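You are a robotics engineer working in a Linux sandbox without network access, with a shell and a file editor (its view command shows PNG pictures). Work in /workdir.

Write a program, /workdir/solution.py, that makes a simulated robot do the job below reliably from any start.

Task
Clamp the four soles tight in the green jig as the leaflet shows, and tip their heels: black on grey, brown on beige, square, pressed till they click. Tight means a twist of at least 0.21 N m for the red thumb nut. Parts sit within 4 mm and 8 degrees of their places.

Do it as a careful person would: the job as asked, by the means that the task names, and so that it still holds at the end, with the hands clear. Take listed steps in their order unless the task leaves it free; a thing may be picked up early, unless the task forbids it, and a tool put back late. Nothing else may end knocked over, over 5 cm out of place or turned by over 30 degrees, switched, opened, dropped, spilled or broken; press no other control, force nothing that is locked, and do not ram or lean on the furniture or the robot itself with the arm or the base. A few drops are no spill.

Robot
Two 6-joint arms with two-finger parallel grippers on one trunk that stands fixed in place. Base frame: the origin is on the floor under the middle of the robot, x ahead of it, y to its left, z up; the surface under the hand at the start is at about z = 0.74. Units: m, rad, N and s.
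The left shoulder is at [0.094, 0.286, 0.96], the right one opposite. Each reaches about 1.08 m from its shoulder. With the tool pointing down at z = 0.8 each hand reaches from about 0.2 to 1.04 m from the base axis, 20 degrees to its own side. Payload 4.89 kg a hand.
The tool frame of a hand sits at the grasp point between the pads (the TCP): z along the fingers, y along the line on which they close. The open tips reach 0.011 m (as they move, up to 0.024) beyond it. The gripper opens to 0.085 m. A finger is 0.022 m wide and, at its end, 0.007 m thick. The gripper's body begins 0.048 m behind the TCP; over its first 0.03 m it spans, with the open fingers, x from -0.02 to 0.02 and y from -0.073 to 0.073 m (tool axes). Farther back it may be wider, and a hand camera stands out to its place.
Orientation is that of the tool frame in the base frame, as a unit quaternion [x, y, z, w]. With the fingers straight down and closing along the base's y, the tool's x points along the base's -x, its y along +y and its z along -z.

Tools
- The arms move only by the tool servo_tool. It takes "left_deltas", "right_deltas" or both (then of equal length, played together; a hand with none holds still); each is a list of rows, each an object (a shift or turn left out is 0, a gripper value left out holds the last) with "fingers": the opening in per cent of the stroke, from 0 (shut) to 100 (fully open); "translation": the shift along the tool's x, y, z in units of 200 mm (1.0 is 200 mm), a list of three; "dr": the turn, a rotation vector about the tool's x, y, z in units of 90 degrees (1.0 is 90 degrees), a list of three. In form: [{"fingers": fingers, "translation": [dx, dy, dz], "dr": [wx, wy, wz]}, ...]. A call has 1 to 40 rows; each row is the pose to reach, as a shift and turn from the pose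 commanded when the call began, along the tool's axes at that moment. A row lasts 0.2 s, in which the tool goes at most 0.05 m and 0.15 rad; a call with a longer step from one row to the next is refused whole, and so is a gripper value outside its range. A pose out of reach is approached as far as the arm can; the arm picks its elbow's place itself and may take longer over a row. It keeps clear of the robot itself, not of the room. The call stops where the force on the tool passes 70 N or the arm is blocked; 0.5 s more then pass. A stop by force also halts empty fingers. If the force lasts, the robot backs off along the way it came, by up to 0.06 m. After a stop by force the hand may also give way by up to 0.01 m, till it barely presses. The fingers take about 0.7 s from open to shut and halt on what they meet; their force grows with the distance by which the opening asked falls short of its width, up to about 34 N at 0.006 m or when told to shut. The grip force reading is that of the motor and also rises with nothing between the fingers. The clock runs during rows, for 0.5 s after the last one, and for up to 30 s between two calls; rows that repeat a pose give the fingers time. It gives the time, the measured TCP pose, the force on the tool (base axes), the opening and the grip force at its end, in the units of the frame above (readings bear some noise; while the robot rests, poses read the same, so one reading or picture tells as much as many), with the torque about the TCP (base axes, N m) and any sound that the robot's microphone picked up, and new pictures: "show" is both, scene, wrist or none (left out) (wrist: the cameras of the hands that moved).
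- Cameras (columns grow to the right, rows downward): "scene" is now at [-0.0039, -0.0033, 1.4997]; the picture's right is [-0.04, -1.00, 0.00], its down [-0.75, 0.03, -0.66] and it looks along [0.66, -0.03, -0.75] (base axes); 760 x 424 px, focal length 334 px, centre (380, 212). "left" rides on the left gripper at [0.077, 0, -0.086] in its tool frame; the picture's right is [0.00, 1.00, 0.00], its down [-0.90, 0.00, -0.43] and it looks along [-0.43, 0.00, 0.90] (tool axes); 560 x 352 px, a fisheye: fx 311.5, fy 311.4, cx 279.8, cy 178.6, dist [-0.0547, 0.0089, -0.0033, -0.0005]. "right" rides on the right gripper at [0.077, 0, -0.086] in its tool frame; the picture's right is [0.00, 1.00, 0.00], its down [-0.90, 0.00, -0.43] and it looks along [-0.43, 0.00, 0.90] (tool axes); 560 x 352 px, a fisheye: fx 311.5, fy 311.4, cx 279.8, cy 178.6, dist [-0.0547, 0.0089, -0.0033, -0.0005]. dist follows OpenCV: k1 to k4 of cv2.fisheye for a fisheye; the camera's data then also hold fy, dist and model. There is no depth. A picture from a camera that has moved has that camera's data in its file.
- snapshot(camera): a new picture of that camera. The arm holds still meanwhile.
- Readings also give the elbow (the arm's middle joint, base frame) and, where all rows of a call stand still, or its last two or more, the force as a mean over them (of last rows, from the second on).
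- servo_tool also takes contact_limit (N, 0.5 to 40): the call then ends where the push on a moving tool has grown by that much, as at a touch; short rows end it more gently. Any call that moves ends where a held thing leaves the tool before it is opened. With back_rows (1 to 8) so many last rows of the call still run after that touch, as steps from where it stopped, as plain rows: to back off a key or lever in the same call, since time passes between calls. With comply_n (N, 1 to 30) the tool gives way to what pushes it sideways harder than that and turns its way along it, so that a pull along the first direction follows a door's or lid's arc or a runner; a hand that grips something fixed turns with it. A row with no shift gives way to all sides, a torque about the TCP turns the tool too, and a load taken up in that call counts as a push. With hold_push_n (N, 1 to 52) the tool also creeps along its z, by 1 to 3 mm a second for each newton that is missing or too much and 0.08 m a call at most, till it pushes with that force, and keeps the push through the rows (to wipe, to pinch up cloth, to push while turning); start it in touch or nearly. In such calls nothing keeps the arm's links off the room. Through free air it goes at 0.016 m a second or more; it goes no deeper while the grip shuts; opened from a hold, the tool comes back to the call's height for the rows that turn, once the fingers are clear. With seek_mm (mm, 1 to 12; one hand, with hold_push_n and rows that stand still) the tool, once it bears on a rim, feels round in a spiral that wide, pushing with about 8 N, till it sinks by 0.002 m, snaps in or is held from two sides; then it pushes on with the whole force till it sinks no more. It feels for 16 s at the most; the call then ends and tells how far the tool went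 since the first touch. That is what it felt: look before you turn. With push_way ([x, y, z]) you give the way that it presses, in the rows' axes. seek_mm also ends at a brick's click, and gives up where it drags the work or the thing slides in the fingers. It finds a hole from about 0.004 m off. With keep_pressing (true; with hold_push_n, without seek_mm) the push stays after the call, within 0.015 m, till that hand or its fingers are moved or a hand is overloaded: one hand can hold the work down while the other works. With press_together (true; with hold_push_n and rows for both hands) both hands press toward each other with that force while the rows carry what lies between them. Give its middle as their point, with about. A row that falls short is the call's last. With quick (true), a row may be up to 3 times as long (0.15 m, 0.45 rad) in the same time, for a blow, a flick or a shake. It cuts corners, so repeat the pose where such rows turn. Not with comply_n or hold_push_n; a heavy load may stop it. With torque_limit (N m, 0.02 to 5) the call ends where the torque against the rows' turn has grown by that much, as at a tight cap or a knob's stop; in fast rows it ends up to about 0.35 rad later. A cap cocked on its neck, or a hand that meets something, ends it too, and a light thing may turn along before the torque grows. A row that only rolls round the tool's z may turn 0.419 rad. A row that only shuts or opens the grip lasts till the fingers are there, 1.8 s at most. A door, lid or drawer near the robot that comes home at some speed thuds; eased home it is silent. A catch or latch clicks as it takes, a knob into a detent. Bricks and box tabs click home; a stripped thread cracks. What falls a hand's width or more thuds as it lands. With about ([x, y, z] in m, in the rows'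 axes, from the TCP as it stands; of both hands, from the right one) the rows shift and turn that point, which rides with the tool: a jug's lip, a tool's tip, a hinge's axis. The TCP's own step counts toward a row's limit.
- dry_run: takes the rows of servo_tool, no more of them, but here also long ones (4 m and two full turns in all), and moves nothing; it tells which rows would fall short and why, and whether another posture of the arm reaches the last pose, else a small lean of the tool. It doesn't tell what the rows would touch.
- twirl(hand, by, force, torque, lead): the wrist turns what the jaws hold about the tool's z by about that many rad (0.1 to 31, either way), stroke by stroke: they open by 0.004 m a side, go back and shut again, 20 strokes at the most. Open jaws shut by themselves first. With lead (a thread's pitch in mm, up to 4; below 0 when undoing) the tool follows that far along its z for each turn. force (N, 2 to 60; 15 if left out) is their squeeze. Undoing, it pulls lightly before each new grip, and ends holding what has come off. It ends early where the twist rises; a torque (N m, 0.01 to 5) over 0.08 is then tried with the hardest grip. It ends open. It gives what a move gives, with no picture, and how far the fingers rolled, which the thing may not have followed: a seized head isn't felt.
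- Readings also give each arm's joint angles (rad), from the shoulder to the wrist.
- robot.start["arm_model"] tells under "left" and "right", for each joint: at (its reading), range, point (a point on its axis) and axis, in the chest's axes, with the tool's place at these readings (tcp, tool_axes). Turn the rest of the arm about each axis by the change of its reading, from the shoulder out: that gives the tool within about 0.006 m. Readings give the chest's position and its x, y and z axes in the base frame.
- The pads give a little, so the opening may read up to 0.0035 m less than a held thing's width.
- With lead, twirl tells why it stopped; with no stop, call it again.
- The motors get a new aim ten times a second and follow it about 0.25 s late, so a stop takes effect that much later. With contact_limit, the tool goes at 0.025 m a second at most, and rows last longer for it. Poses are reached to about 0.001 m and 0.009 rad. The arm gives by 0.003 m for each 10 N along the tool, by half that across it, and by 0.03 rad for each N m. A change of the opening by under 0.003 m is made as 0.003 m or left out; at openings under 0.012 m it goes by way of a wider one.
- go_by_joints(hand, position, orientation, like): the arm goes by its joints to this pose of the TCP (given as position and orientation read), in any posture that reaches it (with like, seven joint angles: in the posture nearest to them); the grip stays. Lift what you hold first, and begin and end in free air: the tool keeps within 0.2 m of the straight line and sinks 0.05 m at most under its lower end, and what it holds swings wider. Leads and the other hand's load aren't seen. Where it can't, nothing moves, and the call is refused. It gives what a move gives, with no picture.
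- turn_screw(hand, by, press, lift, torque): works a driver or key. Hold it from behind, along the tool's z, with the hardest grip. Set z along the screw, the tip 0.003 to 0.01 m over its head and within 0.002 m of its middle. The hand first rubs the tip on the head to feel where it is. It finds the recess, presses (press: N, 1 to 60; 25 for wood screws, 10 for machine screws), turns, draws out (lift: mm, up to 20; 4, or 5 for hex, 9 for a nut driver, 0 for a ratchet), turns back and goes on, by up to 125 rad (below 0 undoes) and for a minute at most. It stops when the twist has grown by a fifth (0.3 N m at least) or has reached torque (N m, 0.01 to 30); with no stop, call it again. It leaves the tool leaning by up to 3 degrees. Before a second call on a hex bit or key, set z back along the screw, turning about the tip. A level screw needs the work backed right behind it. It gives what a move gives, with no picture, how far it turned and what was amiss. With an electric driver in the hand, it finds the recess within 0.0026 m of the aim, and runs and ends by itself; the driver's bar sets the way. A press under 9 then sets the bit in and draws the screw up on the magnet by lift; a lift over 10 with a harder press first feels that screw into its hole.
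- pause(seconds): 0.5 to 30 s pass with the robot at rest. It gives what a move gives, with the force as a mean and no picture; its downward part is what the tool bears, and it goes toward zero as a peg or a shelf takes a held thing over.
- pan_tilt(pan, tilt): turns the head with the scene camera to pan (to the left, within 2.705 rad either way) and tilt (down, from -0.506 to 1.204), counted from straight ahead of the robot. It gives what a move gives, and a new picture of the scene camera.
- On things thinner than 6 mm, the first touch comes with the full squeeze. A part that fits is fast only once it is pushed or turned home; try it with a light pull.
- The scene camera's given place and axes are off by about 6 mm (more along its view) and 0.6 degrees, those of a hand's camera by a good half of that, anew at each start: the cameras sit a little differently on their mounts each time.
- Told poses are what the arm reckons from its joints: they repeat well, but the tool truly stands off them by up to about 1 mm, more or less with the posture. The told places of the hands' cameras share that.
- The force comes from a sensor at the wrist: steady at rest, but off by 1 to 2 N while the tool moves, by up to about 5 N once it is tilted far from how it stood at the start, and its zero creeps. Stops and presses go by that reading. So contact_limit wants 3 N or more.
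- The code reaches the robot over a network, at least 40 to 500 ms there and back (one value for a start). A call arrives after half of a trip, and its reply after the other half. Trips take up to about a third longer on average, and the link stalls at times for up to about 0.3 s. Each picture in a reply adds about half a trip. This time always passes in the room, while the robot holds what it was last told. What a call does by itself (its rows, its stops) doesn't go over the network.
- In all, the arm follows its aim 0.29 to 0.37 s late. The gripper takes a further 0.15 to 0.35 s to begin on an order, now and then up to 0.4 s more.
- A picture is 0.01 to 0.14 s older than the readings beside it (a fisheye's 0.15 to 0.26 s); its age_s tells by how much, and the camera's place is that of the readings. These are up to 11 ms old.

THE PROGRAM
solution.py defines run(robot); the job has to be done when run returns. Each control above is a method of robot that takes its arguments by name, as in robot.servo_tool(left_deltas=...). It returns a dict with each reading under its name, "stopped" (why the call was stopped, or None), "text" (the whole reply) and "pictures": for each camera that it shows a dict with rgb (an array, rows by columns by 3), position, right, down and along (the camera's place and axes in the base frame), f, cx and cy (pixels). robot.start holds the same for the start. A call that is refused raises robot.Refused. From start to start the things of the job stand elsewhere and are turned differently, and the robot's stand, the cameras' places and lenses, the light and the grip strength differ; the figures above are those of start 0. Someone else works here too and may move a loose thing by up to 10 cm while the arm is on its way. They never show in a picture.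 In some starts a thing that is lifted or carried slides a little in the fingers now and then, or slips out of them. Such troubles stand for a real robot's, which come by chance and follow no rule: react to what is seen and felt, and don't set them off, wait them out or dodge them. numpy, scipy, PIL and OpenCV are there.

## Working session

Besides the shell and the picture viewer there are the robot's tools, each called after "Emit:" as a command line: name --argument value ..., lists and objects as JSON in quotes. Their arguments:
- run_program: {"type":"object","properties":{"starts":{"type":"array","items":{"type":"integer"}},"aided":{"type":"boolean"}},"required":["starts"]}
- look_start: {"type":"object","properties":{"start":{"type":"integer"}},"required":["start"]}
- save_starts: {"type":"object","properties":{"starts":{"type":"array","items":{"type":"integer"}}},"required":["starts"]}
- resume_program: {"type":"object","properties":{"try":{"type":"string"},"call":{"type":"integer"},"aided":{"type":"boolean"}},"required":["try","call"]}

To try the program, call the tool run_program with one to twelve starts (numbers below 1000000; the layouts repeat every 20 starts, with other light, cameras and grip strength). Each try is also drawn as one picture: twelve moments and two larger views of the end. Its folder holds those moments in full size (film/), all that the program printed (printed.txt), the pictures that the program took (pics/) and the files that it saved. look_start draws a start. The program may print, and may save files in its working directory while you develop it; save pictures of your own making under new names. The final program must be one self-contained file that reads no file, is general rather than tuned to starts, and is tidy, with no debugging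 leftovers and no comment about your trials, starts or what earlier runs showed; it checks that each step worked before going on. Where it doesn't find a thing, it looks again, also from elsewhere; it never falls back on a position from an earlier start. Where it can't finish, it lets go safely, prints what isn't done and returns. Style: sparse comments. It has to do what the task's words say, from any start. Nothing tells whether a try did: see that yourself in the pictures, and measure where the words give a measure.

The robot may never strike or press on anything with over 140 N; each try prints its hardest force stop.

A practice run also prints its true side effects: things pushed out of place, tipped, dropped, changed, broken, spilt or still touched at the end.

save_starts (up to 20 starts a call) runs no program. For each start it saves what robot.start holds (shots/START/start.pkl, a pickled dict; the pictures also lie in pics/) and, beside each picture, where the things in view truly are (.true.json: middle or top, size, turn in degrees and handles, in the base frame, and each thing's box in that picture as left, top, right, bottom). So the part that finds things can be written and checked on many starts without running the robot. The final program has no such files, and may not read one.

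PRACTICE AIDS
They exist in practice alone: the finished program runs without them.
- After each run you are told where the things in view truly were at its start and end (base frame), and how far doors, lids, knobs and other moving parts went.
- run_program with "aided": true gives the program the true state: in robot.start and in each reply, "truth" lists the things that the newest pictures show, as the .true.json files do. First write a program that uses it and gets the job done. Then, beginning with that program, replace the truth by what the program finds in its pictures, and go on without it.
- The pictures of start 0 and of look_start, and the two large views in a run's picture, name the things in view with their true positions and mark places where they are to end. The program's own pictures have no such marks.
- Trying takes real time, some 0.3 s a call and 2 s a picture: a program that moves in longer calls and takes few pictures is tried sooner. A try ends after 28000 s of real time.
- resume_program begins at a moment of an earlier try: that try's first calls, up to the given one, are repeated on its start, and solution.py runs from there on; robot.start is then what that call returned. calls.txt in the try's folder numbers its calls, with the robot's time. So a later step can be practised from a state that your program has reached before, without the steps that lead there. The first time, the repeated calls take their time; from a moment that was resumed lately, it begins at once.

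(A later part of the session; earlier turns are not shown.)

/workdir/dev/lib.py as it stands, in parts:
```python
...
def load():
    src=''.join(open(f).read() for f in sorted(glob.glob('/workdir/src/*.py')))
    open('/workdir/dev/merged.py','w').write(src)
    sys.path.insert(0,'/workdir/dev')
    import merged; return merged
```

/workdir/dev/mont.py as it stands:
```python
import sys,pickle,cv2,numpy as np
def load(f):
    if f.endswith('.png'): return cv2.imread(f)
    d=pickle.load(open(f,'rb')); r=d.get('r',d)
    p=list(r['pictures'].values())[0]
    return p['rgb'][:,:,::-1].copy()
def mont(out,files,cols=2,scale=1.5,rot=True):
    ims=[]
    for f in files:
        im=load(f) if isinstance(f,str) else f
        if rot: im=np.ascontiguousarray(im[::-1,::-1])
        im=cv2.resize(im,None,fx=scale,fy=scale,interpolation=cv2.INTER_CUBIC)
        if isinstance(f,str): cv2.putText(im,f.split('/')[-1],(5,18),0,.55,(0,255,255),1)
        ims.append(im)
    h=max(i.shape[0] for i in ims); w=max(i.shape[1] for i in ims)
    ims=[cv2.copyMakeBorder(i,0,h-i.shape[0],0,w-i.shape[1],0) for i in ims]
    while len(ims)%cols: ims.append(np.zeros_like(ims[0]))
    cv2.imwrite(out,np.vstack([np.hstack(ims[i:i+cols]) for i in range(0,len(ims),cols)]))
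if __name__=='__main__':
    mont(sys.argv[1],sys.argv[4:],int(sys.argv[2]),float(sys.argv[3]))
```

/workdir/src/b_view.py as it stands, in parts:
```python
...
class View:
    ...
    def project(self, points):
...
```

```bash
cd /workdir; cat src/d_arm.py src/e_terrain.py; cat dev/exp_data.py; cat dev/lib.py dev/build.sh
```

```text
# ---------------------------------------------------------------- arms

class Arm:
    def __init__(self, robot, side):
        self.robot, self.side = robot, side
        self.outward = 1 if side == "left" else -1
        self.model = {key: np.array(value, float) for key, value in robot.start["arm_model"][side].items()}
        self.chest = rigid(np.array(robot.start["chest axes"]).T, robot.start["chest position"])
        self.lens = Lens(robot.start["pictures"][side], robot.start[side + "_position"])
        self.take(robot.start)
        self.aim = self.pose

    def take(self, reply):
        self.reply = reply
        turn = Rotation.from_quat(reply[self.side + "_orientation"]).as_matrix()
        self.pose = rigid(turn, reply[self.side + "_position"])
        self.joints = np.array(reply[self.side + "_joint angles"], float)
        self.opening = reply[self.side + "_gripper_width"]
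        self.force = np.array(reply[self.side + "_contact_force"], float)
        self.torque = np.array(reply[self.side + "_wrist_torque"], float)
        self.stopped = reply["stopped"] or ""

    def forward(self, joints):
        pose, axes, points = self.chest, [], []
        for axis, point, angle in zip(self.model["axis"], self.model["point"], joints - self.model["at"]):
            axes.append(pose[:3, :3] @ axis)
            points.append(apply(pose, point))
            turn = turned(axis * angle)
            pose = pose @ rigid(turn, point - turn @ point)
        return pose @ rigid(self.model["tool_axes"].T, self.model["tcp"]), np.array(axes), np.array(points)

    def posture(self, goal):
        """Joint angles for this tool pose, well within their ranges, or None."""
        joints = self.model["at"].copy()
        joints[6] = joints[0] + self.outward * tool_angles(goal)[0]
        for _ in range(30):
            pose, axes, points = self.forward(joints)
            error = np.r_[goal[:3, 3] - pose[:3, 3], turn_of(goal @ inverse(pose))]
            if np.abs(error).max() < 1e-3:
                joints[6] = wrapped(joints[6])
                low, high = self.model["range"].T
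                free = (low < high) * 0.04
                easy = joints[3] > 0.35 and abs(joints[5] - math.pi / 2) < 1.25 and points[4:6, 2].min() > TABLE + 0.1
                return joints if easy and (joints >= low + free).all() and (joints <= high - free).all() else None
            jacobian = np.hstack([np.cross(axes, pose[:3, 3] - points), axes]).T
            step = jacobian.T @ np.linalg.solve(jacobian @ jacobian.T + 1e-4 * np.eye(6), error)
            joints += step / max(1, np.abs(step).max() / 0.4)
        return None

    def coordinates(self, pose, joints=None):
        """Place and angles of a tool pose, its yaw counted as the wrist has to turn."""
        joints = self.posture(pose) if joints is None else joints
        if joints is None:
            raise Trouble("a place is out of reach")
        angles = tool_angles(pose)
        wrist = self.outward * (joints[6] - joints[0])
        angles[0] = wrist + wrapped(angles[0] - wrist)
        return np.r_[pose[:3, 3], angles]

    def here(self):
        return self.coordinates(self.aim, self.joints)

    def servo(self, rows, **options):
        self.take(self.robot.servo_tool(**{self.side + "_deltas": rows}, **options))
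        if self.stopped:
            self.aim = self.pose

    def follow(self, corners, step=0.04, opening=None, rest=0, show=None, **options):
        """Goes through these coordinates in straight legs; tells whether it got to the end unstopped."""
        poses, last = [], self.here()
        for corner in corners:
            change = np.abs(corner - last)
            count = max(1, math.ceil(max(np.linalg.norm(change[:3]) / step, change[3:].sum() / 0.14)))
            poses += [tool_pose(row[:3], *row[3:]) for row in np.linspace(last, corner, count + 1)[1:]]
            last = corner
        poses += poses[-1:] * rest
        while poses:
            batch, poses = poses[:40], poses[40:]
            rows = []
            for pose in batch:
                change = inverse(self.aim) @ pose
                rows.append({"translation": (change[:3, 3] / 0.2).tolist(),
                             "dr": (turn_of(change) / (math.pi / 2)).tolist()})
                if opening is not None:
                    rows[-1]["fingers"] = 100 * opening / FULL_OPENING
            self.aim = batch[-1]
            self.servo(rows, **options, **({"show": show} if show and not poses else {}))
            if self.stopped:
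                return False
        if np.abs(self.pose - self.aim)[:3, 3].max() > 0.005:
            self.aim = self.pose
        return True

    def shift(self, by, **options):
        return self.follow([self.here() + np.r_[by, 0, 0, 0]], **options)

    def settle(self, goal, within=0.0005):
        """Takes out what the tool stands off the goal in free air."""
        for _ in range(3):
            off = goal[:3, 3] - self.pose[:3, 3]
            twist = turn_of(goal @ inverse(self.pose))
            if np.abs(off).max() < within and np.abs(twist).max() < 10 * within:
                break
            aim = rigid(turned(twist) @ self.aim[:3, :3], self.aim[:3, 3] + off)
            self.follow([self.coordinates(aim, self.joints)], rest=1)

    def grip(self, opening):
        aim = self.aim
        for _ in range(3):
            self.servo([{"fingers": 100 * opening / FULL_OPENING}])
            if not self.stopped:
                break
        self.aim = aim

    def picture(self):
        if self.side not in self.reply.get("pictures", {}):
            self.servo([{}], show="wrist")
        return View(self.reply["pictures"][self.side], self.lens, self.pose, self.opening)


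# ---------------------------------------------------------------- room to move

class Terrain:
    """Heights of all that stands on the table."""
    CELL = 0.001
    CORNER = np.array([0.1, -0.95])
    SIZE = np.array([1250, 1900])

    def __init__(self, solids):
        heights = np.full(self.SIZE, TABLE, np.float32)
        for solid in sorted(solids, key=lambda points: points[:, 2].max()):
            outline = cv2.convexHull(np.ascontiguousarray(self.cells(solid)[:, ::-1]))
            cv2.fillConvexPoly(heights, outline, float(solid[:, 2].max()))
        self.grown = {0: heights}

    def cells(self, points):
        return np.rint((points[..., :2] - self.CORNER) / self.CELL).astype(np.int32)

    def headroom(self, points, margin=0):
        """How far the points stay above everything within margin (mm) of them."""
        if margin not in self.grown:
            disc = cv2.getStructuringElement(cv2.MORPH_ELLIPSE, (2 * margin + 1,) * 2)
            self.grown[margin] = cv2.dilate(self.grown[0], disc)
        cells = np.clip(self.cells(points), 0, self.SIZE - 1)
        return float((points[:, 2] - self.grown[margin][cells[:, 0], cells[:, 1]]).min())

    def clearance(self, points):
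        """The widest margin (mm) with which the points are free; below 0, how deep they dip in."""
        for margin in (9, 6, 4, 3, 2, 1, 0):
            room = self.headroom(points, margin)
            if room > 0:
                return margin
        return 1000 * room

    def level(self, corners, points, gap):
        """The lowest height of the tool at which it passes along these coordinates."""
        level = TABLE
        for first, last in zip(corners, corners[1:]):
            length = apart(first, last) + 0.12 * np.abs(last - first)[3:].sum()
            for row in np.linspace(first, last, math.ceil(length / 0.012) + 1):
                level = max(level, gap - self.headroom(apply(tool_pose([*row[:2], 0], *row[3:]), points), 9))
        return level


def route(arm, goal, terrain, points, gap, lanes=()):
    """Corners of a low and short way to the goal: up, across (straight or along a lane of constant x), down."""
    start, end = arm.here(), arm.coordinates(goal)
    best, lowest = None, math.inf
    for lane in (None, *lanes):
        corners = [start, end] if lane is None else [start, np.r_[lane, start[1:]], np.r_[lane, end[1:]], end]
        level = terrain.level(corners, points, gap)
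        cost = max(level, min(start[2], end[2])) + 0.02 * sum(map(apart, corners, corners[1:]))
        corners = [np.r_[corner[:2], max(corner[2], level), corner[3:]] for corner in corners]
        if cost < lowest and all(arm.posture(tool_pose(row[:3], *row[3:])) is not None for row in corners[1:]):
            best, lowest = corners, cost
    if best is None:
        raise Trouble("there is no free way")
    return best + [end]


import pickle
def find_jig0(view):
    xs, ys = np.arange(0.3, 1.0, 0.002), np.arange(-0.6, 0.6, 0.002)
    grid = np.stack(np.broadcast_arrays(xs[:, None], ys[None], TABLE + PLATE), -1)
    c = np.log(view.sample(view.rgb, view.project(grid)) + 3)
    m = ((c[..., 1] - c[..., 0] > 0.2) & (c[..., 2] - c[..., 1] < 0.06)).astype(np.float32)
    sc = cv2.boxFilter(m, -1, (190, 138)); i, j = np.unravel_index(sc.argmax(), sc.shape)
    return placed([round((xs[i] - 0.6225) / .05) * .05 + 0.657, round(ys[j] / .05) * .05, TABLE + PLATE])

def run(robot):
    arms = {s: Arm(robot, s) for s in ('left', 'right')}
    jig = find_jig0(View(robot.start['pictures']['scene']))
    o = jig[:3, 3] * [1, 1, 0]
    solids = [apply(jig, s) for s in JIG_SOLIDS] + [box((-.2, .4), (-.5, .5), (.74, .81)) + o,
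              box((.41, .6), (-1, 1), (.74, 1.3)) + o, box((-.2, .2), (.51, 1), (.74, .85)) + o]
    for y in (0.005, 0.785):
        solids += [apply(placed(o + [0.17, y, TABLE]), s) for s in SOLIDS['leaflet']]
    terrain = Terrain(solids)
    hand = hand_points(FULL_OPENING)
    data, things = [], {}
    def go(arm, goal, tag):
        goal = goal.copy()
        for _ in range(12):
            if arm.posture(goal) is not None: break
            d = np.array([0.06, 0.42 * arm.outward]) - goal[:2, 3]; goal[:2, 3] += 0.02 * d / np.linalg.norm(d)
        try:
            ok = arm.follow(route(arm, goal, terrain, hand, 0.004, (o[0] + 0.05,)), opening=FULL_OPENING, rest=1, show='wrist' if tag else None)
        except Trouble as e:
            print(tag, e); return
        err = np.abs(arm.pose - goal)[:3, 3].max()
        if not ok or err > 0.003: print(tag, arm.side, ok, arm.stopped, round(err, 4))
        if tag:
            data.append(dict(tag=tag, side=arm.side, pic=arm.reply['pictures'][arm.side], tool=arm.pose, w=arm.opening, truth=arm.reply['truth']))
            for t in arm.reply['truth']: things[t['name'], tuple(t['centre'])] = t
    def park(arm): go(arm, tool_pose([0.45, 0.55 * arm.outward, 1.0]), None)
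    park(arms['right'])
    for arm in arms.values():
        s = arm.outward
        for k, (x, y, z, yaw, pitch) in enumerate(((-.04, .03, .24, 0, -.3), (-.04, .05, .17, 1.5, 0), (-.04, -.02, .17, -1.5, 0), (.09, .08, .17, 0, -.1),
                                                   (-.06, .33, .26, 0, -.3), (.17, .37, .26, 0, -.2), (.15, .33, .2, -1.3, 0))):
            go(arm, tool_pose(o + [x, s * y, TABLE + z], s * yaw, pitch), f'survey{k}')
        for (name, c), t in list(things.items()):
            mine = ('red thumb' in name or 'clamp bar' in name or name.startswith('left')) if s > 0 else ('peg tip' in name or name.startswith('right'))
            if not mine: continue
            h = 0.15 if 'sole' in name or 'bar' in name else 0.09
            for pitch, hh in itertools.product((0, .25, .45), (h, h + .03, h + .07)):
                az = math.atan2(c[1] - 0.42 * s, c[0] - .06) * (pitch > 0)
                base = tool_pose(c, az, pitch) @ placed([0, 0, -hh])
                views = [base @ placed([0, 0, 0], a) for a in (-.6, .6)]
                if all(arm.posture(v) is not None and terrain.headroom(apply(v, hand), 9) > 0.003 for v in views): break
            else:
                print('no view', name, c); continue
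            for v in views: go(arm, v, (name, c))
        park(arm)
    start = dict(robot.start)
    pickle.dump(dict(start=start, data=data, jig=jig), open('data.pkl', 'wb'))
import glob,sys,types
def load():
    src=''.join(open(f).read() for f in sorted(glob.glob('/workdir/src/*.py')))
    open('/workdir/dev/merged.py','w').write(src)
    sys.path.insert(0,'/workdir/dev')
    import merged; return merged
#!/bin/bash
cd /workdir; cat src/*.py > solution.py; for f in "$@"; do cat dev/$f >> solution.py; done; python3 -m py_compile solution.py
```

```bash
cd /workdir; cat summ.py; python3 summ.py | head -150; cat dev/dmont.py
```

```text
import json,pickle,glob,sys
for i in range(20):
    th={}
    for c in ('scene','left','right'):
        for t in json.load(open(f'shots/{i}/pics/000_{c}.true.json'))['things']:
            th[(t['name'],tuple(t['centre']))]=t
    d=pickle.load(open(f'shots/{i}/start.pkl','rb'))
    print('---',i,d['left_position'],d['right_position'],d['head pan, tilt'],d['chest position'])
    s=''
    for (n,c),t in th.items():
        if any(k in n for k in ('sole','bar','nut','tip','jig')):
            s+=f"{n.replace(' sandal sole','').replace(' peg','').replace('red thumb ','')}:({c[0]:.3f},{c[1]:.3f},{c[2]:.3f}) {t['yaw']:.0f} t{t['tilt']}; "
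    print(s)
--- 0 [0.5555, 0.4093, 1.092] [0.6809, -0.2119, 1.0247] [-0.04, 0.846] [0.0001, 0.0001, 0.9599]
left grey:(0.618,0.263,0.763) -178 t0; right grey:(0.618,-0.263,0.763) 179 t0; left beige:(0.618,0.369,0.763) 179 t0; right beige:(0.561,-0.402,0.763) 180 t0; clamp bar:(0.792,0.123,0.747) 90 t0; nut:(0.814,0.350,0.749) -23 t0; nut:(0.628,0.453,0.749) 167 t0; black tip:(0.806,-0.231,0.748) 64 t0; black tip:(0.862,-0.427,0.748) -114 t0; brown tip:(0.904,-0.268,0.748) -102 t0; brown tip:(0.571,-0.046,0.760) 11 t0; tip holder:(0.832,-0.319,0.753) -86 t0; 
--- 1 [0.5743, 0.3877, 1.0992] [0.5541, -0.0856, 1.0014] [0.122, 0.853] [0.0, -0.0, 0.9601]
left grey:(0.624,0.363,0.763) 179 t0; right grey:(0.611,-0.161,0.763) 179 t0; left beige:(0.585,0.500,0.763) 163 t0; right beige:(0.581,-0.276,0.763) 175 t0; clamp bar:(0.809,0.079,0.747) -91 t0; nut:(0.879,0.485,0.749) -140 t0; nut:(0.888,0.388,0.749) -25 t0; black tip:(0.694,0.002,0.760) -5 t0; black tip:(0.612,-0.066,0.760) 38 t0; brown tip:(0.771,0.065,0.748) -88 t0; brown tip:(0.747,-0.343,0.748) 85 t0; tip holder:(0.805,-0.215,0.753) -90 t0; 
--- 2 [0.5448, 0.1313, 1.0221] [0.6694, -0.2727, 1.076] [-0.279, 0.915] [-0.0, -0.0001, 0.9598]
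left grey:(0.649,0.110,0.763) 180 t0; right grey:(0.549,-0.376,0.764) 171 t2; left beige:(0.504,0.226,0.763) -173 t0; right beige:(0.547,-0.537,0.763) 18 t0; clamp bar:(0.795,-0.136,0.747) -91 t0; nut:(0.841,0.164,0.749) -71 t0; nut:(0.959,0.165,0.749) 54 t0; black tip:(0.865,-0.461,0.748) 152 t0; black tip:(0.727,-0.275,0.760) 26 t0; brown tip:(0.641,-0.120,0.760) 159 t0; brown tip:(0.671,-0.264,0.760) -8 t0; tipping leaflet:(0.936,-0.147,0.873) -91 t0; 
--- 3 [0.5382, 0.1569, 1.0903] [0.5301, -0.1816, 1.0891] [-0.024, 0.855] [0.0, 0.0, 0.9601]
left grey:(0.631,0.213,0.763) -180 t0; right grey:(0.641,-0.312,0.763) 180 t0; left beige:(0.639,0.343,0.763) 172 t0; right beige:(0.569,-0.444,0.763) 175 t0; clamp bar:(0.791,-0.040,0.747) -89 t0; nut:(0.952,0.238,0.749) 81 t0; nut:(0.829,0.229,0.749) 104 t0; black tip:(0.602,-0.157,0.760) 102 t0; black tip:(0.869,-0.347,0.748) 81 t0; brown tip:(0.772,-0.398,0.748) 6 t0; brown tip:(0.887,-0.459,0.748) 27 t0; 
--- 4 [0.4993, 0.2546, 1.0505] [0.5788, -0.1557, 1.0229] [0.04, 0.801] [-0.0, -0.0, 0.9602]
left grey:(0.658,0.316,0.763) 174 t0; right grey:(0.741,-0.207,0.763) -180 t0; left beige:(0.629,0.440,0.763) 175 t0; right beige:(0.743,-0.311,0.763) -179 t0; clamp bar:(0.912,0.047,0.747) -90 t0; nut:(0.881,0.322,0.749) -95 t0; nut:(0.942,0.387,0.749) -87 t0; black tip:(0.869,0.044,0.748) -61 t0; black tip:(0.933,-0.381,0.748) -28 t0; brown tip:(0.887,-0.026,0.748) 65 t0; brown tip:(0.668,-0.393,0.748) 117 t0; tip holder:(0.905,-0.265,0.753) -90 t0; 
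--- 5 [0.5312, 0.4138, 1.0271] [0.5588, -0.0456, 1.0558] [0.082, 0.864] [0.0001, -0.0001, 0.9599]
left grey:(0.618,0.363,0.763) -178 t0; right grey:(0.595,-0.167,0.763) 175 t0; left beige:(0.548,0.494,0.763) -179 t0; right beige:(0.606,-0.320,0.763) 20 t0; clamp bar:(0.806,0.137,0.747) -91 t0; nut:(0.947,0.369,0.749) -80 t0; nut:(0.790,0.406,0.749) 94 t0; black tip:(0.605,-0.004,0.760) -104 t0; black tip:(0.833,-0.154,0.748) -100 t0; brown tip:(0.704,0.012,0.760) -128 t0; brown tip:(0.772,0.008,0.748) 123 t0; 
--- 6 [0.6152, 0.3276, 1.1045] [0.6356, -0.1472, 1.0102] [0.021, 0.846] [0.0001, 0.0001, 0.9601]
left grey:(0.571,0.260,0.763) -179 t0; right grey:(0.668,-0.263,0.763) 179 t0; left beige:(0.665,0.368,0.763) 179 t0; right beige:(0.666,-0.372,0.763) 179 t0; clamp bar:(0.850,0.000,0.747) -90 t0; nut:(0.651,0.457,0.749) 31 t0; nut:(0.883,0.402,0.749) 120 t0; black tip:(0.713,-0.073,0.760) 75 t0; black tip:(0.854,-0.200,0.748) 110 t0; brown tip:(0.776,0.143,0.760) 66 t0; brown tip:(0.634,-0.445,0.748) -79 t0; tip holder:(0.855,-0.315,0.753) -90 t0; tipping leaflet:(0.980,0.007,0.873) -90 t0; 
--- 7 [0.6744, 0.298, 1.0336] [0.5197, -0.2119, 1.1006] [-0.126, 0.887] [-0.0002, 0.0002, 0.9599]
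left grey:(0.618,0.213,0.763) -178 t0; right grey:(0.618,-0.313,0.763) 179 t0; left beige:(0.592,0.342,0.763) 172 t0; right beige:(0.608,-0.422,0.763) 178 t0; clamp bar:(0.802,-0.060,0.747) -92 t0; nut:(0.786,0.229,0.749) -131 t0; nut:(0.830,0.300,0.749) -76 t0; black tip:(0.791,-0.250,0.748) 117 t0; black tip:(0.719,-0.104,0.760) -144 t0; brown tip:(0.776,-0.511,0.748) -64 t0; brown tip:(0.848,-0.286,0.748) 42 t0; 
--- 8 [0.5348, 0.288, 1.0536] [0.5257, -0.1942, 1.0875] [0.051, 0.843] [0.0, -0.0001, 0.9601]
left grey:(0.536,0.297,0.763) 7 t0; right grey:(0.639,-0.209,0.763) 0 t0; left beige:(0.661,0.464,0.763) -169 t0; right beige:(0.681,-0.326,0.763) 172 t0; clamp bar:(0.844,0.056,0.747) -88 t0; nut:(0.942,0.451,0.749) -72 t0; nut:(1.001,0.358,0.749) -81 t0; black tip:(0.924,-0.307,0.748) 146 t0; black tip:(0.815,-0.150,0.748) 43 t0; brown tip:(0.921,-0.356,0.748) 92 t0; brown tip:(0.881,-0.347,0.748) -136 t0; 
--- 9 [0.689, 0.3619, 1.0172] [0.5353, -0.1671, 1.0911] [-0.18, 0.857] [-0.0002, -0.0, 0.9599]
left grey:(0.609,0.217,0.763) 179 t0; right grey:(0.599,-0.319,0.763) 173 t0; left beige:(0.859,0.354,0.763) -12 t0; right beige:(0.544,-0.485,0.763) 13 t0; clamp bar:(0.798,-0.047,0.747) -91 t0; nut:(0.773,0.181,0.749) 108 t0; nut:(0.833,0.248,0.749) 4 t0; black tip:(0.832,-0.188,0.752) 174 t130; black tip:(0.741,-0.198,0.760) -156 t0; brown tip:(0.682,-0.059,0.760) -121 t0; brown tip:(0.853,-0.449,0.748) 79 t0; 
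--- 10 [0.6781, 0.2301, 1.016] [0.601, -0.2631, 1.0049] [-0.148, 0.862] [0.0002, 0.0001, 0.9601]
left grey:(0.618,0.213,0.763) -178 t0; right grey:(0.636,-0.336,0.763) 178 t0; left beige:(0.618,0.319,0.763) 179 t0; right beige:(0.556,-0.462,0.763) 170 t0; clamp bar:(0.806,-0.046,0.747) -89 t0; nut:(0.650,0.410,0.749) 24 t0; nut:(0.834,0.276,0.749) -54 t0; black tip:(0.772,-0.215,0.748) 52 t0; black tip:(0.875,-0.389,0.748) 127 t0; brown tip:(0.856,-0.461,0.748) -115 t0; brown tip:(0.814,-0.183,0.762) -178 t0; tip holder:(0.805,-0.365,0.753) -90 t0; 
--- 11 [0.601, 0.3225, 1.0998] [0.5544, -0.0849, 1.0721] [0.199, 0.836] [0.0001, 0.0002, 0.96]
left grey:(0.701,0.365,0.763) -179 t0; right grey:(0.696,-0.164,0.763) 179 t0; left beige:(0.740,0.508,0.763) 1 t0; right beige:(0.718,-0.268,0.763) -179 t0; clamp bar:(0.902,0.132,0.747) -92 t0; nut:(0.902,0.400,0.749) 18 t0; nut:(0.899,0.341,0.749) 84 t0; black tip:(0.910,0.098,0.762) 8 t0; black tip:(0.987,-0.242,0.748) -3 t0; brown tip:(0.846,0.061,0.760) -127 t0; brown tip:(0.749,-0.344,0.748) -119 t0; 
--- 12 [0.4984, 0.5611, 1.0335] [0.4743, 0.0181, 1.107] [0.185, 0.846] [-0.0001, -0.0, 0.9601]
left grey:(0.718,0.413,0.763) -178 t0; right grey:(0.718,-0.113,0.763) 179 t0; left beige:(0.718,0.519,0.763) 179 t0; right beige:(0.638,-0.249,0.763) 177 t0; clamp bar:(0.900,0.150,0.747) -90 t0; nut:(0.964,0.457,0.749) -153 t0; nut:(0.726,0.599,0.749) 90 t0; black tip:(0.809,0.071,0.760) -97 t0; black tip:(0.739,0.161,0.760) -86 t0; brown tip:(0.954,-0.099,0.748) -128 t0; brown tip:(0.669,-0.002,0.760) 158 t0; brass thumb nut:(0.630,0.840,0.749) 90 t0; 
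--- 13 [0.4952, 0.3719, 1.0717] [0.6872, -0.2231, 1.0044] [0.019, 0.819] [-0.0001, -0.0, 0.9601]
left grey:(0.613,0.339,0.763) 178 t0; right grey:(0.608,-0.207,0.763) 177 t0; left beige:(0.698,0.463,0.763) 5 t0; right beige:(0.632,-0.351,0.763) -5 t0; clamp bar:(0.851,0.032,0.747) -90 t0; nut:(0.888,0.412,0.749) 134 t0; nut:(0.884,0.353,0.749) 95 t0; black tip:(0.831,-0.370,0.748) 59 t0; black tip:(0.840,-0.059,0.762) 136 t0; brown tip:(0.931,-0.196,0.760) -25 t0; brown tip:(0.881,-0.287,0.748) -85 t0; tip holder:(0.919,-0.268,0.753) -102 t0; tipping leaflet:(0.987,0.050,0.873) -90 t0; 
--- 14 [0.6993, 0.3566, 1.0385] [0.5296, -0.183, 1.0147] [-0.098, 0.845] [0.0001, -0.0002, 0.96]
left grey:(0.618,0.213,0.763) -178 t0; right grey:(0.609,-0.315,0.763) 177 t0; left beige:(0.604,0.351,0.763) -164 t0; right beige:(0.624,-0.452,0.763) 4 t0; clamp bar:(0.800,-0.050,0.747) -90 t0; nut:(0.870,0.397,0.749) 43 t0; nut:(0.907,0.225,0.749) 144 t0; black tip:(0.714,-0.148,0.760) -174 t0; black tip:(0.592,-0.199,0.760) -58 t0; brown tip:(0.810,-0.069,0.762) 79 t0; brown tip:(0.858,-0.420,0.748) -126 t0; 
--- 15 [0.6683, 0.2615, 1.0752] [0.5309, -0.181, 1.0697] [-0.216, 0.904] [-0.0001, -0.0, 0.96]
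left grey:(0.591,0.128,0.763) 173 t0; right grey:(0.609,-0.407,0.763) 178 t0; left beige:(0.566,0.265,0.763) 1 t0; right beige:(0.553,-0.525,0.763) 177 t0; clamp bar:(0.797,-0.082,0.747) 95 t0; nut:(0.897,0.159,0.749) 134 t0; nut:(0.805,0.279,0.749) 90 t0; black tip:(0.671,-0.197,0.760) 153 t0; black tip:(0.727,-0.224,0.760) 96 t0; brown tip:(0.901,-0.534,0.748) -34 t0; brown tip:(0.777,-0.283,0.748) 178 t0; 
--- 16 [0.5186, 0.2129, 1.0537] [0.5311, -0.1777, 1.0664] [-0.068, 0.799] [0.0, 0.0002, 0.96]
left grey:(0.709,0.218,0.763) 180 t0; right grey:(0.722,-0.305,0.763) 179 t0; left beige:(0.725,0.349,0.763) 6 t0; right beige:(0.722,-0.423,0.763) -174 t0; clamp bar:(0.900,-0.032,0.747) -89 t0; nut:(1.004,0.270,0.749) -75 t0; nut:(0.967,0.209,0.749) 154 t0; black tip:(0.959,-0.476,0.748) 153 t0; black tip:(0.914,-0.410,0.760) -147 t0; brown tip:(0.893,-0.507,0.748) 64 t0; brown tip:(0.853,-0.107,0.760) 130 t0; 
--- 17 [0.5029, 0.4069, 1.1033] [0.5511, -0.0992, 1.0334] [0.077, 0.852] [0.0, 0.0, 0.9599]
left grey:(0.620,0.319,0.763) 179 t0; right grey:(0.606,-0.212,0.763) 179 t0; left beige:(0.575,0.447,0.763) 176 t0; right beige:(0.557,-0.347,0.763) 179 t0; clamp bar:(0.801,0.074,0.747) -87 t0; nut:(0.782,0.396,0.749) 11 t0; nut:(0.893,0.466,0.749) -102 t0; black tip:(0.861,-0.394,0.748) -47 t0; black tip:(0.854,-0.289,0.748) 4 t0; brown tip:(0.810,-0.037,0.762) -19 t0; brown tip:(0.599,0.015,0.760) 132 t0; tip holder:(0.805,-0.265,0.753) -90 t0; 
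--- 18 [0.5034, 0.2476, 1.0996] [0.5794, -0.1528, 1.0976] [-0.08, 0.901] [0.0001, -0.0, 0.9601]
left grey:(0.594,0.214,0.763) -178 t0; right grey:(0.618,-0.313,0.763) 179 t0; left beige:(0.514,0.369,0.763) -3 t0; right beige:(0.507,-0.442,0.763) 3 t0; clamp bar:(0.801,-0.037,0.747) -91 t0; nut:(0.911,0.211,0.749) -138 t0; nut:(0.766,0.280,0.749) 25 t0; black tip:(0.717,-0.137,0.760) 93 t0; black tip:(0.665,-0.121,0.760) -12 t0; brown tip:(0.869,-0.403,0.748) -34 t0; brown tip:(0.815,-0.244,0.748) -46 t0; 
--- 19 [0.5219, 0.2049, 1.0947] [0.6075, -0.248, 1.0731] [-0.003, 0.864] [0.0, 0.0001, 0.9599]
left grey:(0.668,0.213,0.763) -178 t0; right grey:(0.633,-0.314,0.763) 179 t0; left beige:(0.578,0.355,0.763) -178 t0; right beige:(0.583,-0.442,0.763) -172 t0; clamp bar:(0.845,-0.008,0.747) -92 t0; nut:(0.760,0.353,0.749) 29 t0; nut:(0.898,0.248,0.749) 128 t0; black tip:(0.732,-0.046,0.760) -151 t0; black tip:(0.811,-0.496,0.760) -62 t0; brown tip:(0.807,-0.341,0.748) -147 t0; brown tip:(0.780,-0.147,0.760) 60 t0; tip holder:(0.808,-0.426,0.753) -97 t0; 
import sys,pickle,numpy as np; sys.path.insert(0,'/workdir/dev')
from mont import mont
d=pickle.load(open(sys.argv[1],'rb'))['data']
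sel=[x for x in d if sys.argv[2] in str(x['tag'])]
print([(x['side'],x['tag']) for x in sel])
mont('v/m.png',[x['pic']['rgb'][:,:,::-1] for x in sel],int(sys.argv[3]),float(sys.argv[4]))
```

```bash
cd /workdir; python3 dev/dmont.py runs/018_start109/data.pkl survey 4 0.8; ls runs/018_start109; cat runs/018_start109/printed.txt
```

```text
[('left', 'survey0'), ('left', 'survey1'), ('left', 'survey2'), ('left', 'survey3'), ('left', 'survey4'), ('left', 'survey5'), ('left', 'survey6'), ('right', 'survey0'), ('right', 'survey1'), ('right', 'survey2'), ('right', 'survey3'), ('right', 'survey4'), ('right', 'survey5'), ('right', 'survey6')]
calls.txt
data.pkl
film
film.png
pics
printed.txt
solution.py
```

View /workdir/v/m.png

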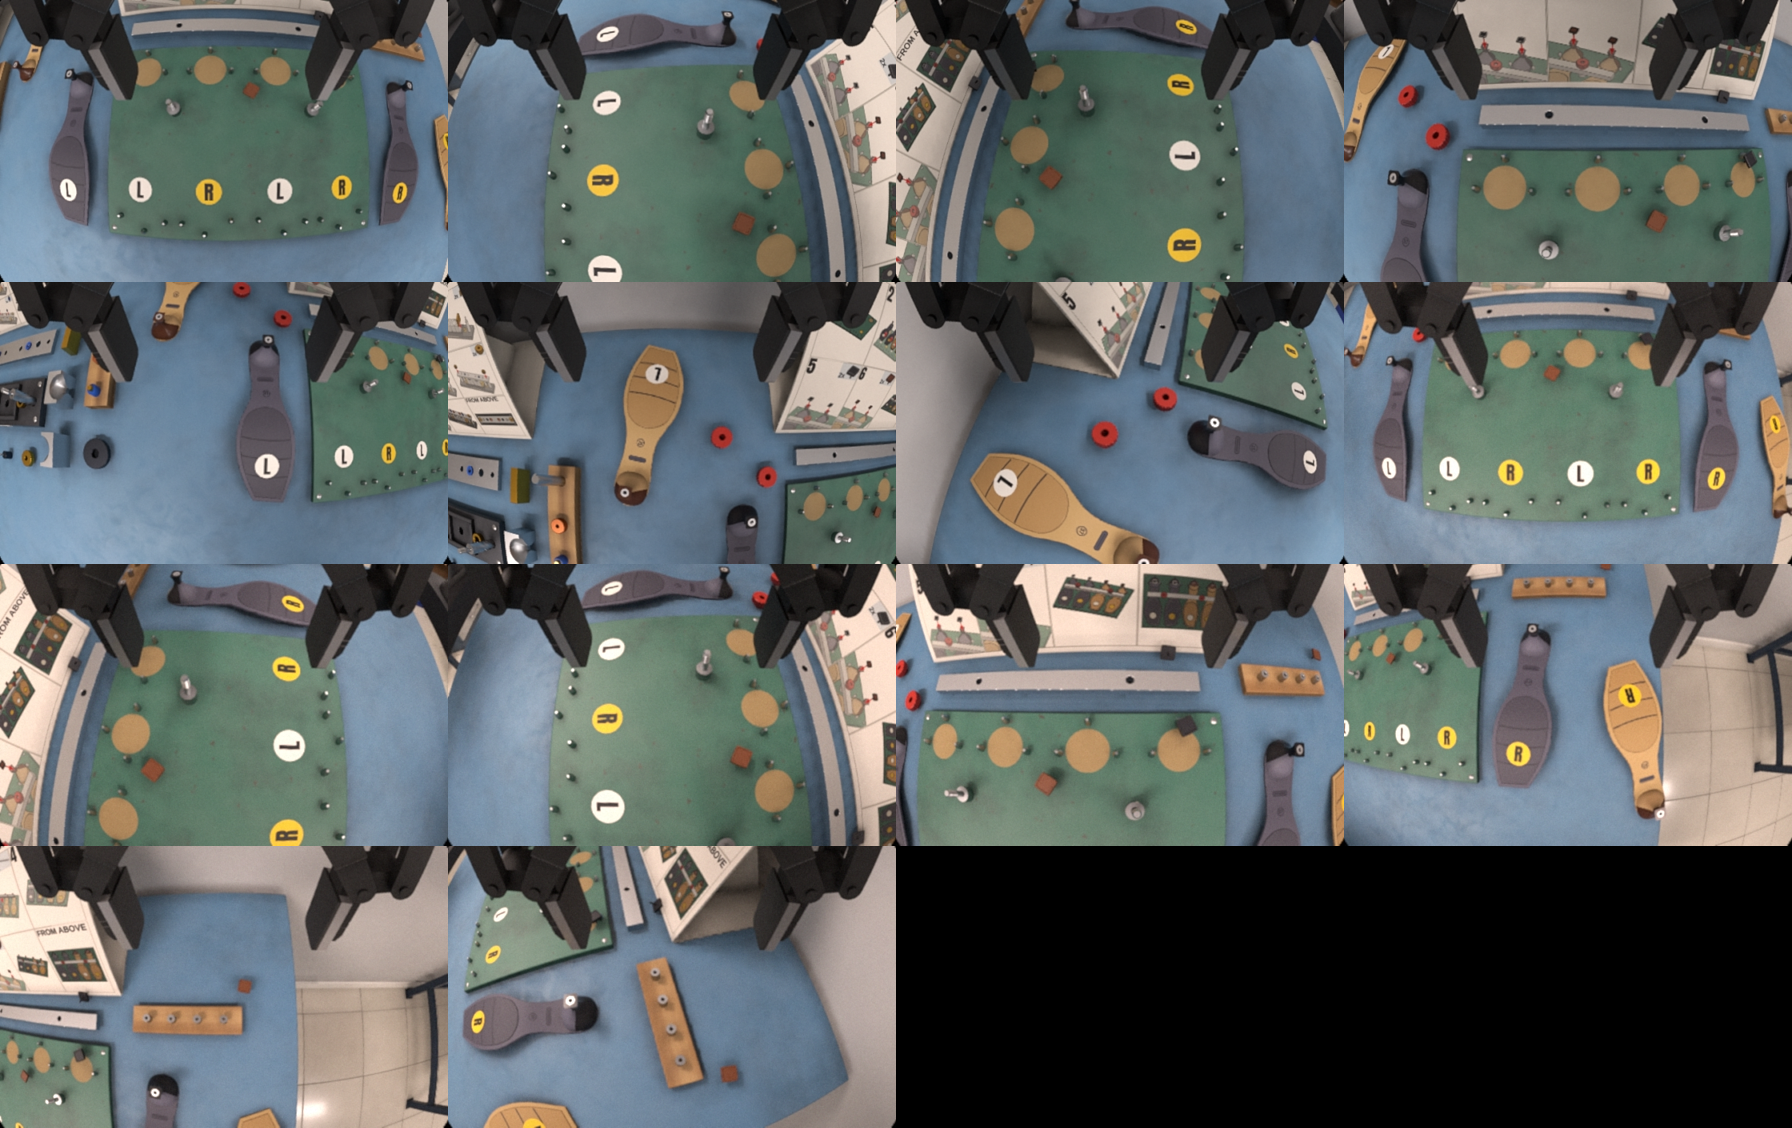

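```bash
cd /workdir; cat > dev/crops.py <<'E'
import sys,pickle,glob,numpy as np,cv2; sys.path.insert(0,'/workdir/dev')
import lib; lib.load(); from merged import *
name,cols,half=sys.argv[1],int(sys.argv[2]),int(sys.argv[3]); step=int(sys.argv[4]) if len(sys.argv)>4 else 2
ims=[]
for f in sorted(glob.glob('runs/01[789]*/data.pkl')):
    D=pickle.load(open(f,'rb'))
    sel=[x for x in D['data'] if name in str(x['tag'])][::step]
    for x in sel:
        v=View(x['pic']); p=v.project(np.array(x['tag'][1]))
        im=cv2.getRectSubPix(x['pic']['rgb'],(2*half,2*half),(float(p[0]),float(p[1])))[::-1,::-1,::-1]
        im=cv2.resize(im,(160,160),interpolation=cv2.INTER_CUBIC); cv2.putText(im,f[-12:-9],(2,12),0,.4,(255,255,255)); ims.append(im)
while len(ims)%cols: ims.append(ims[0]*0)
cv2.imwrite('v/m.png',np.vstack([np.hstack(ims[i:i+cols]) for i in range(0,len(ims),cols)]))
E
python3 dev/crops.py 'peg tip' 10 45
```

```text
(no output)
```

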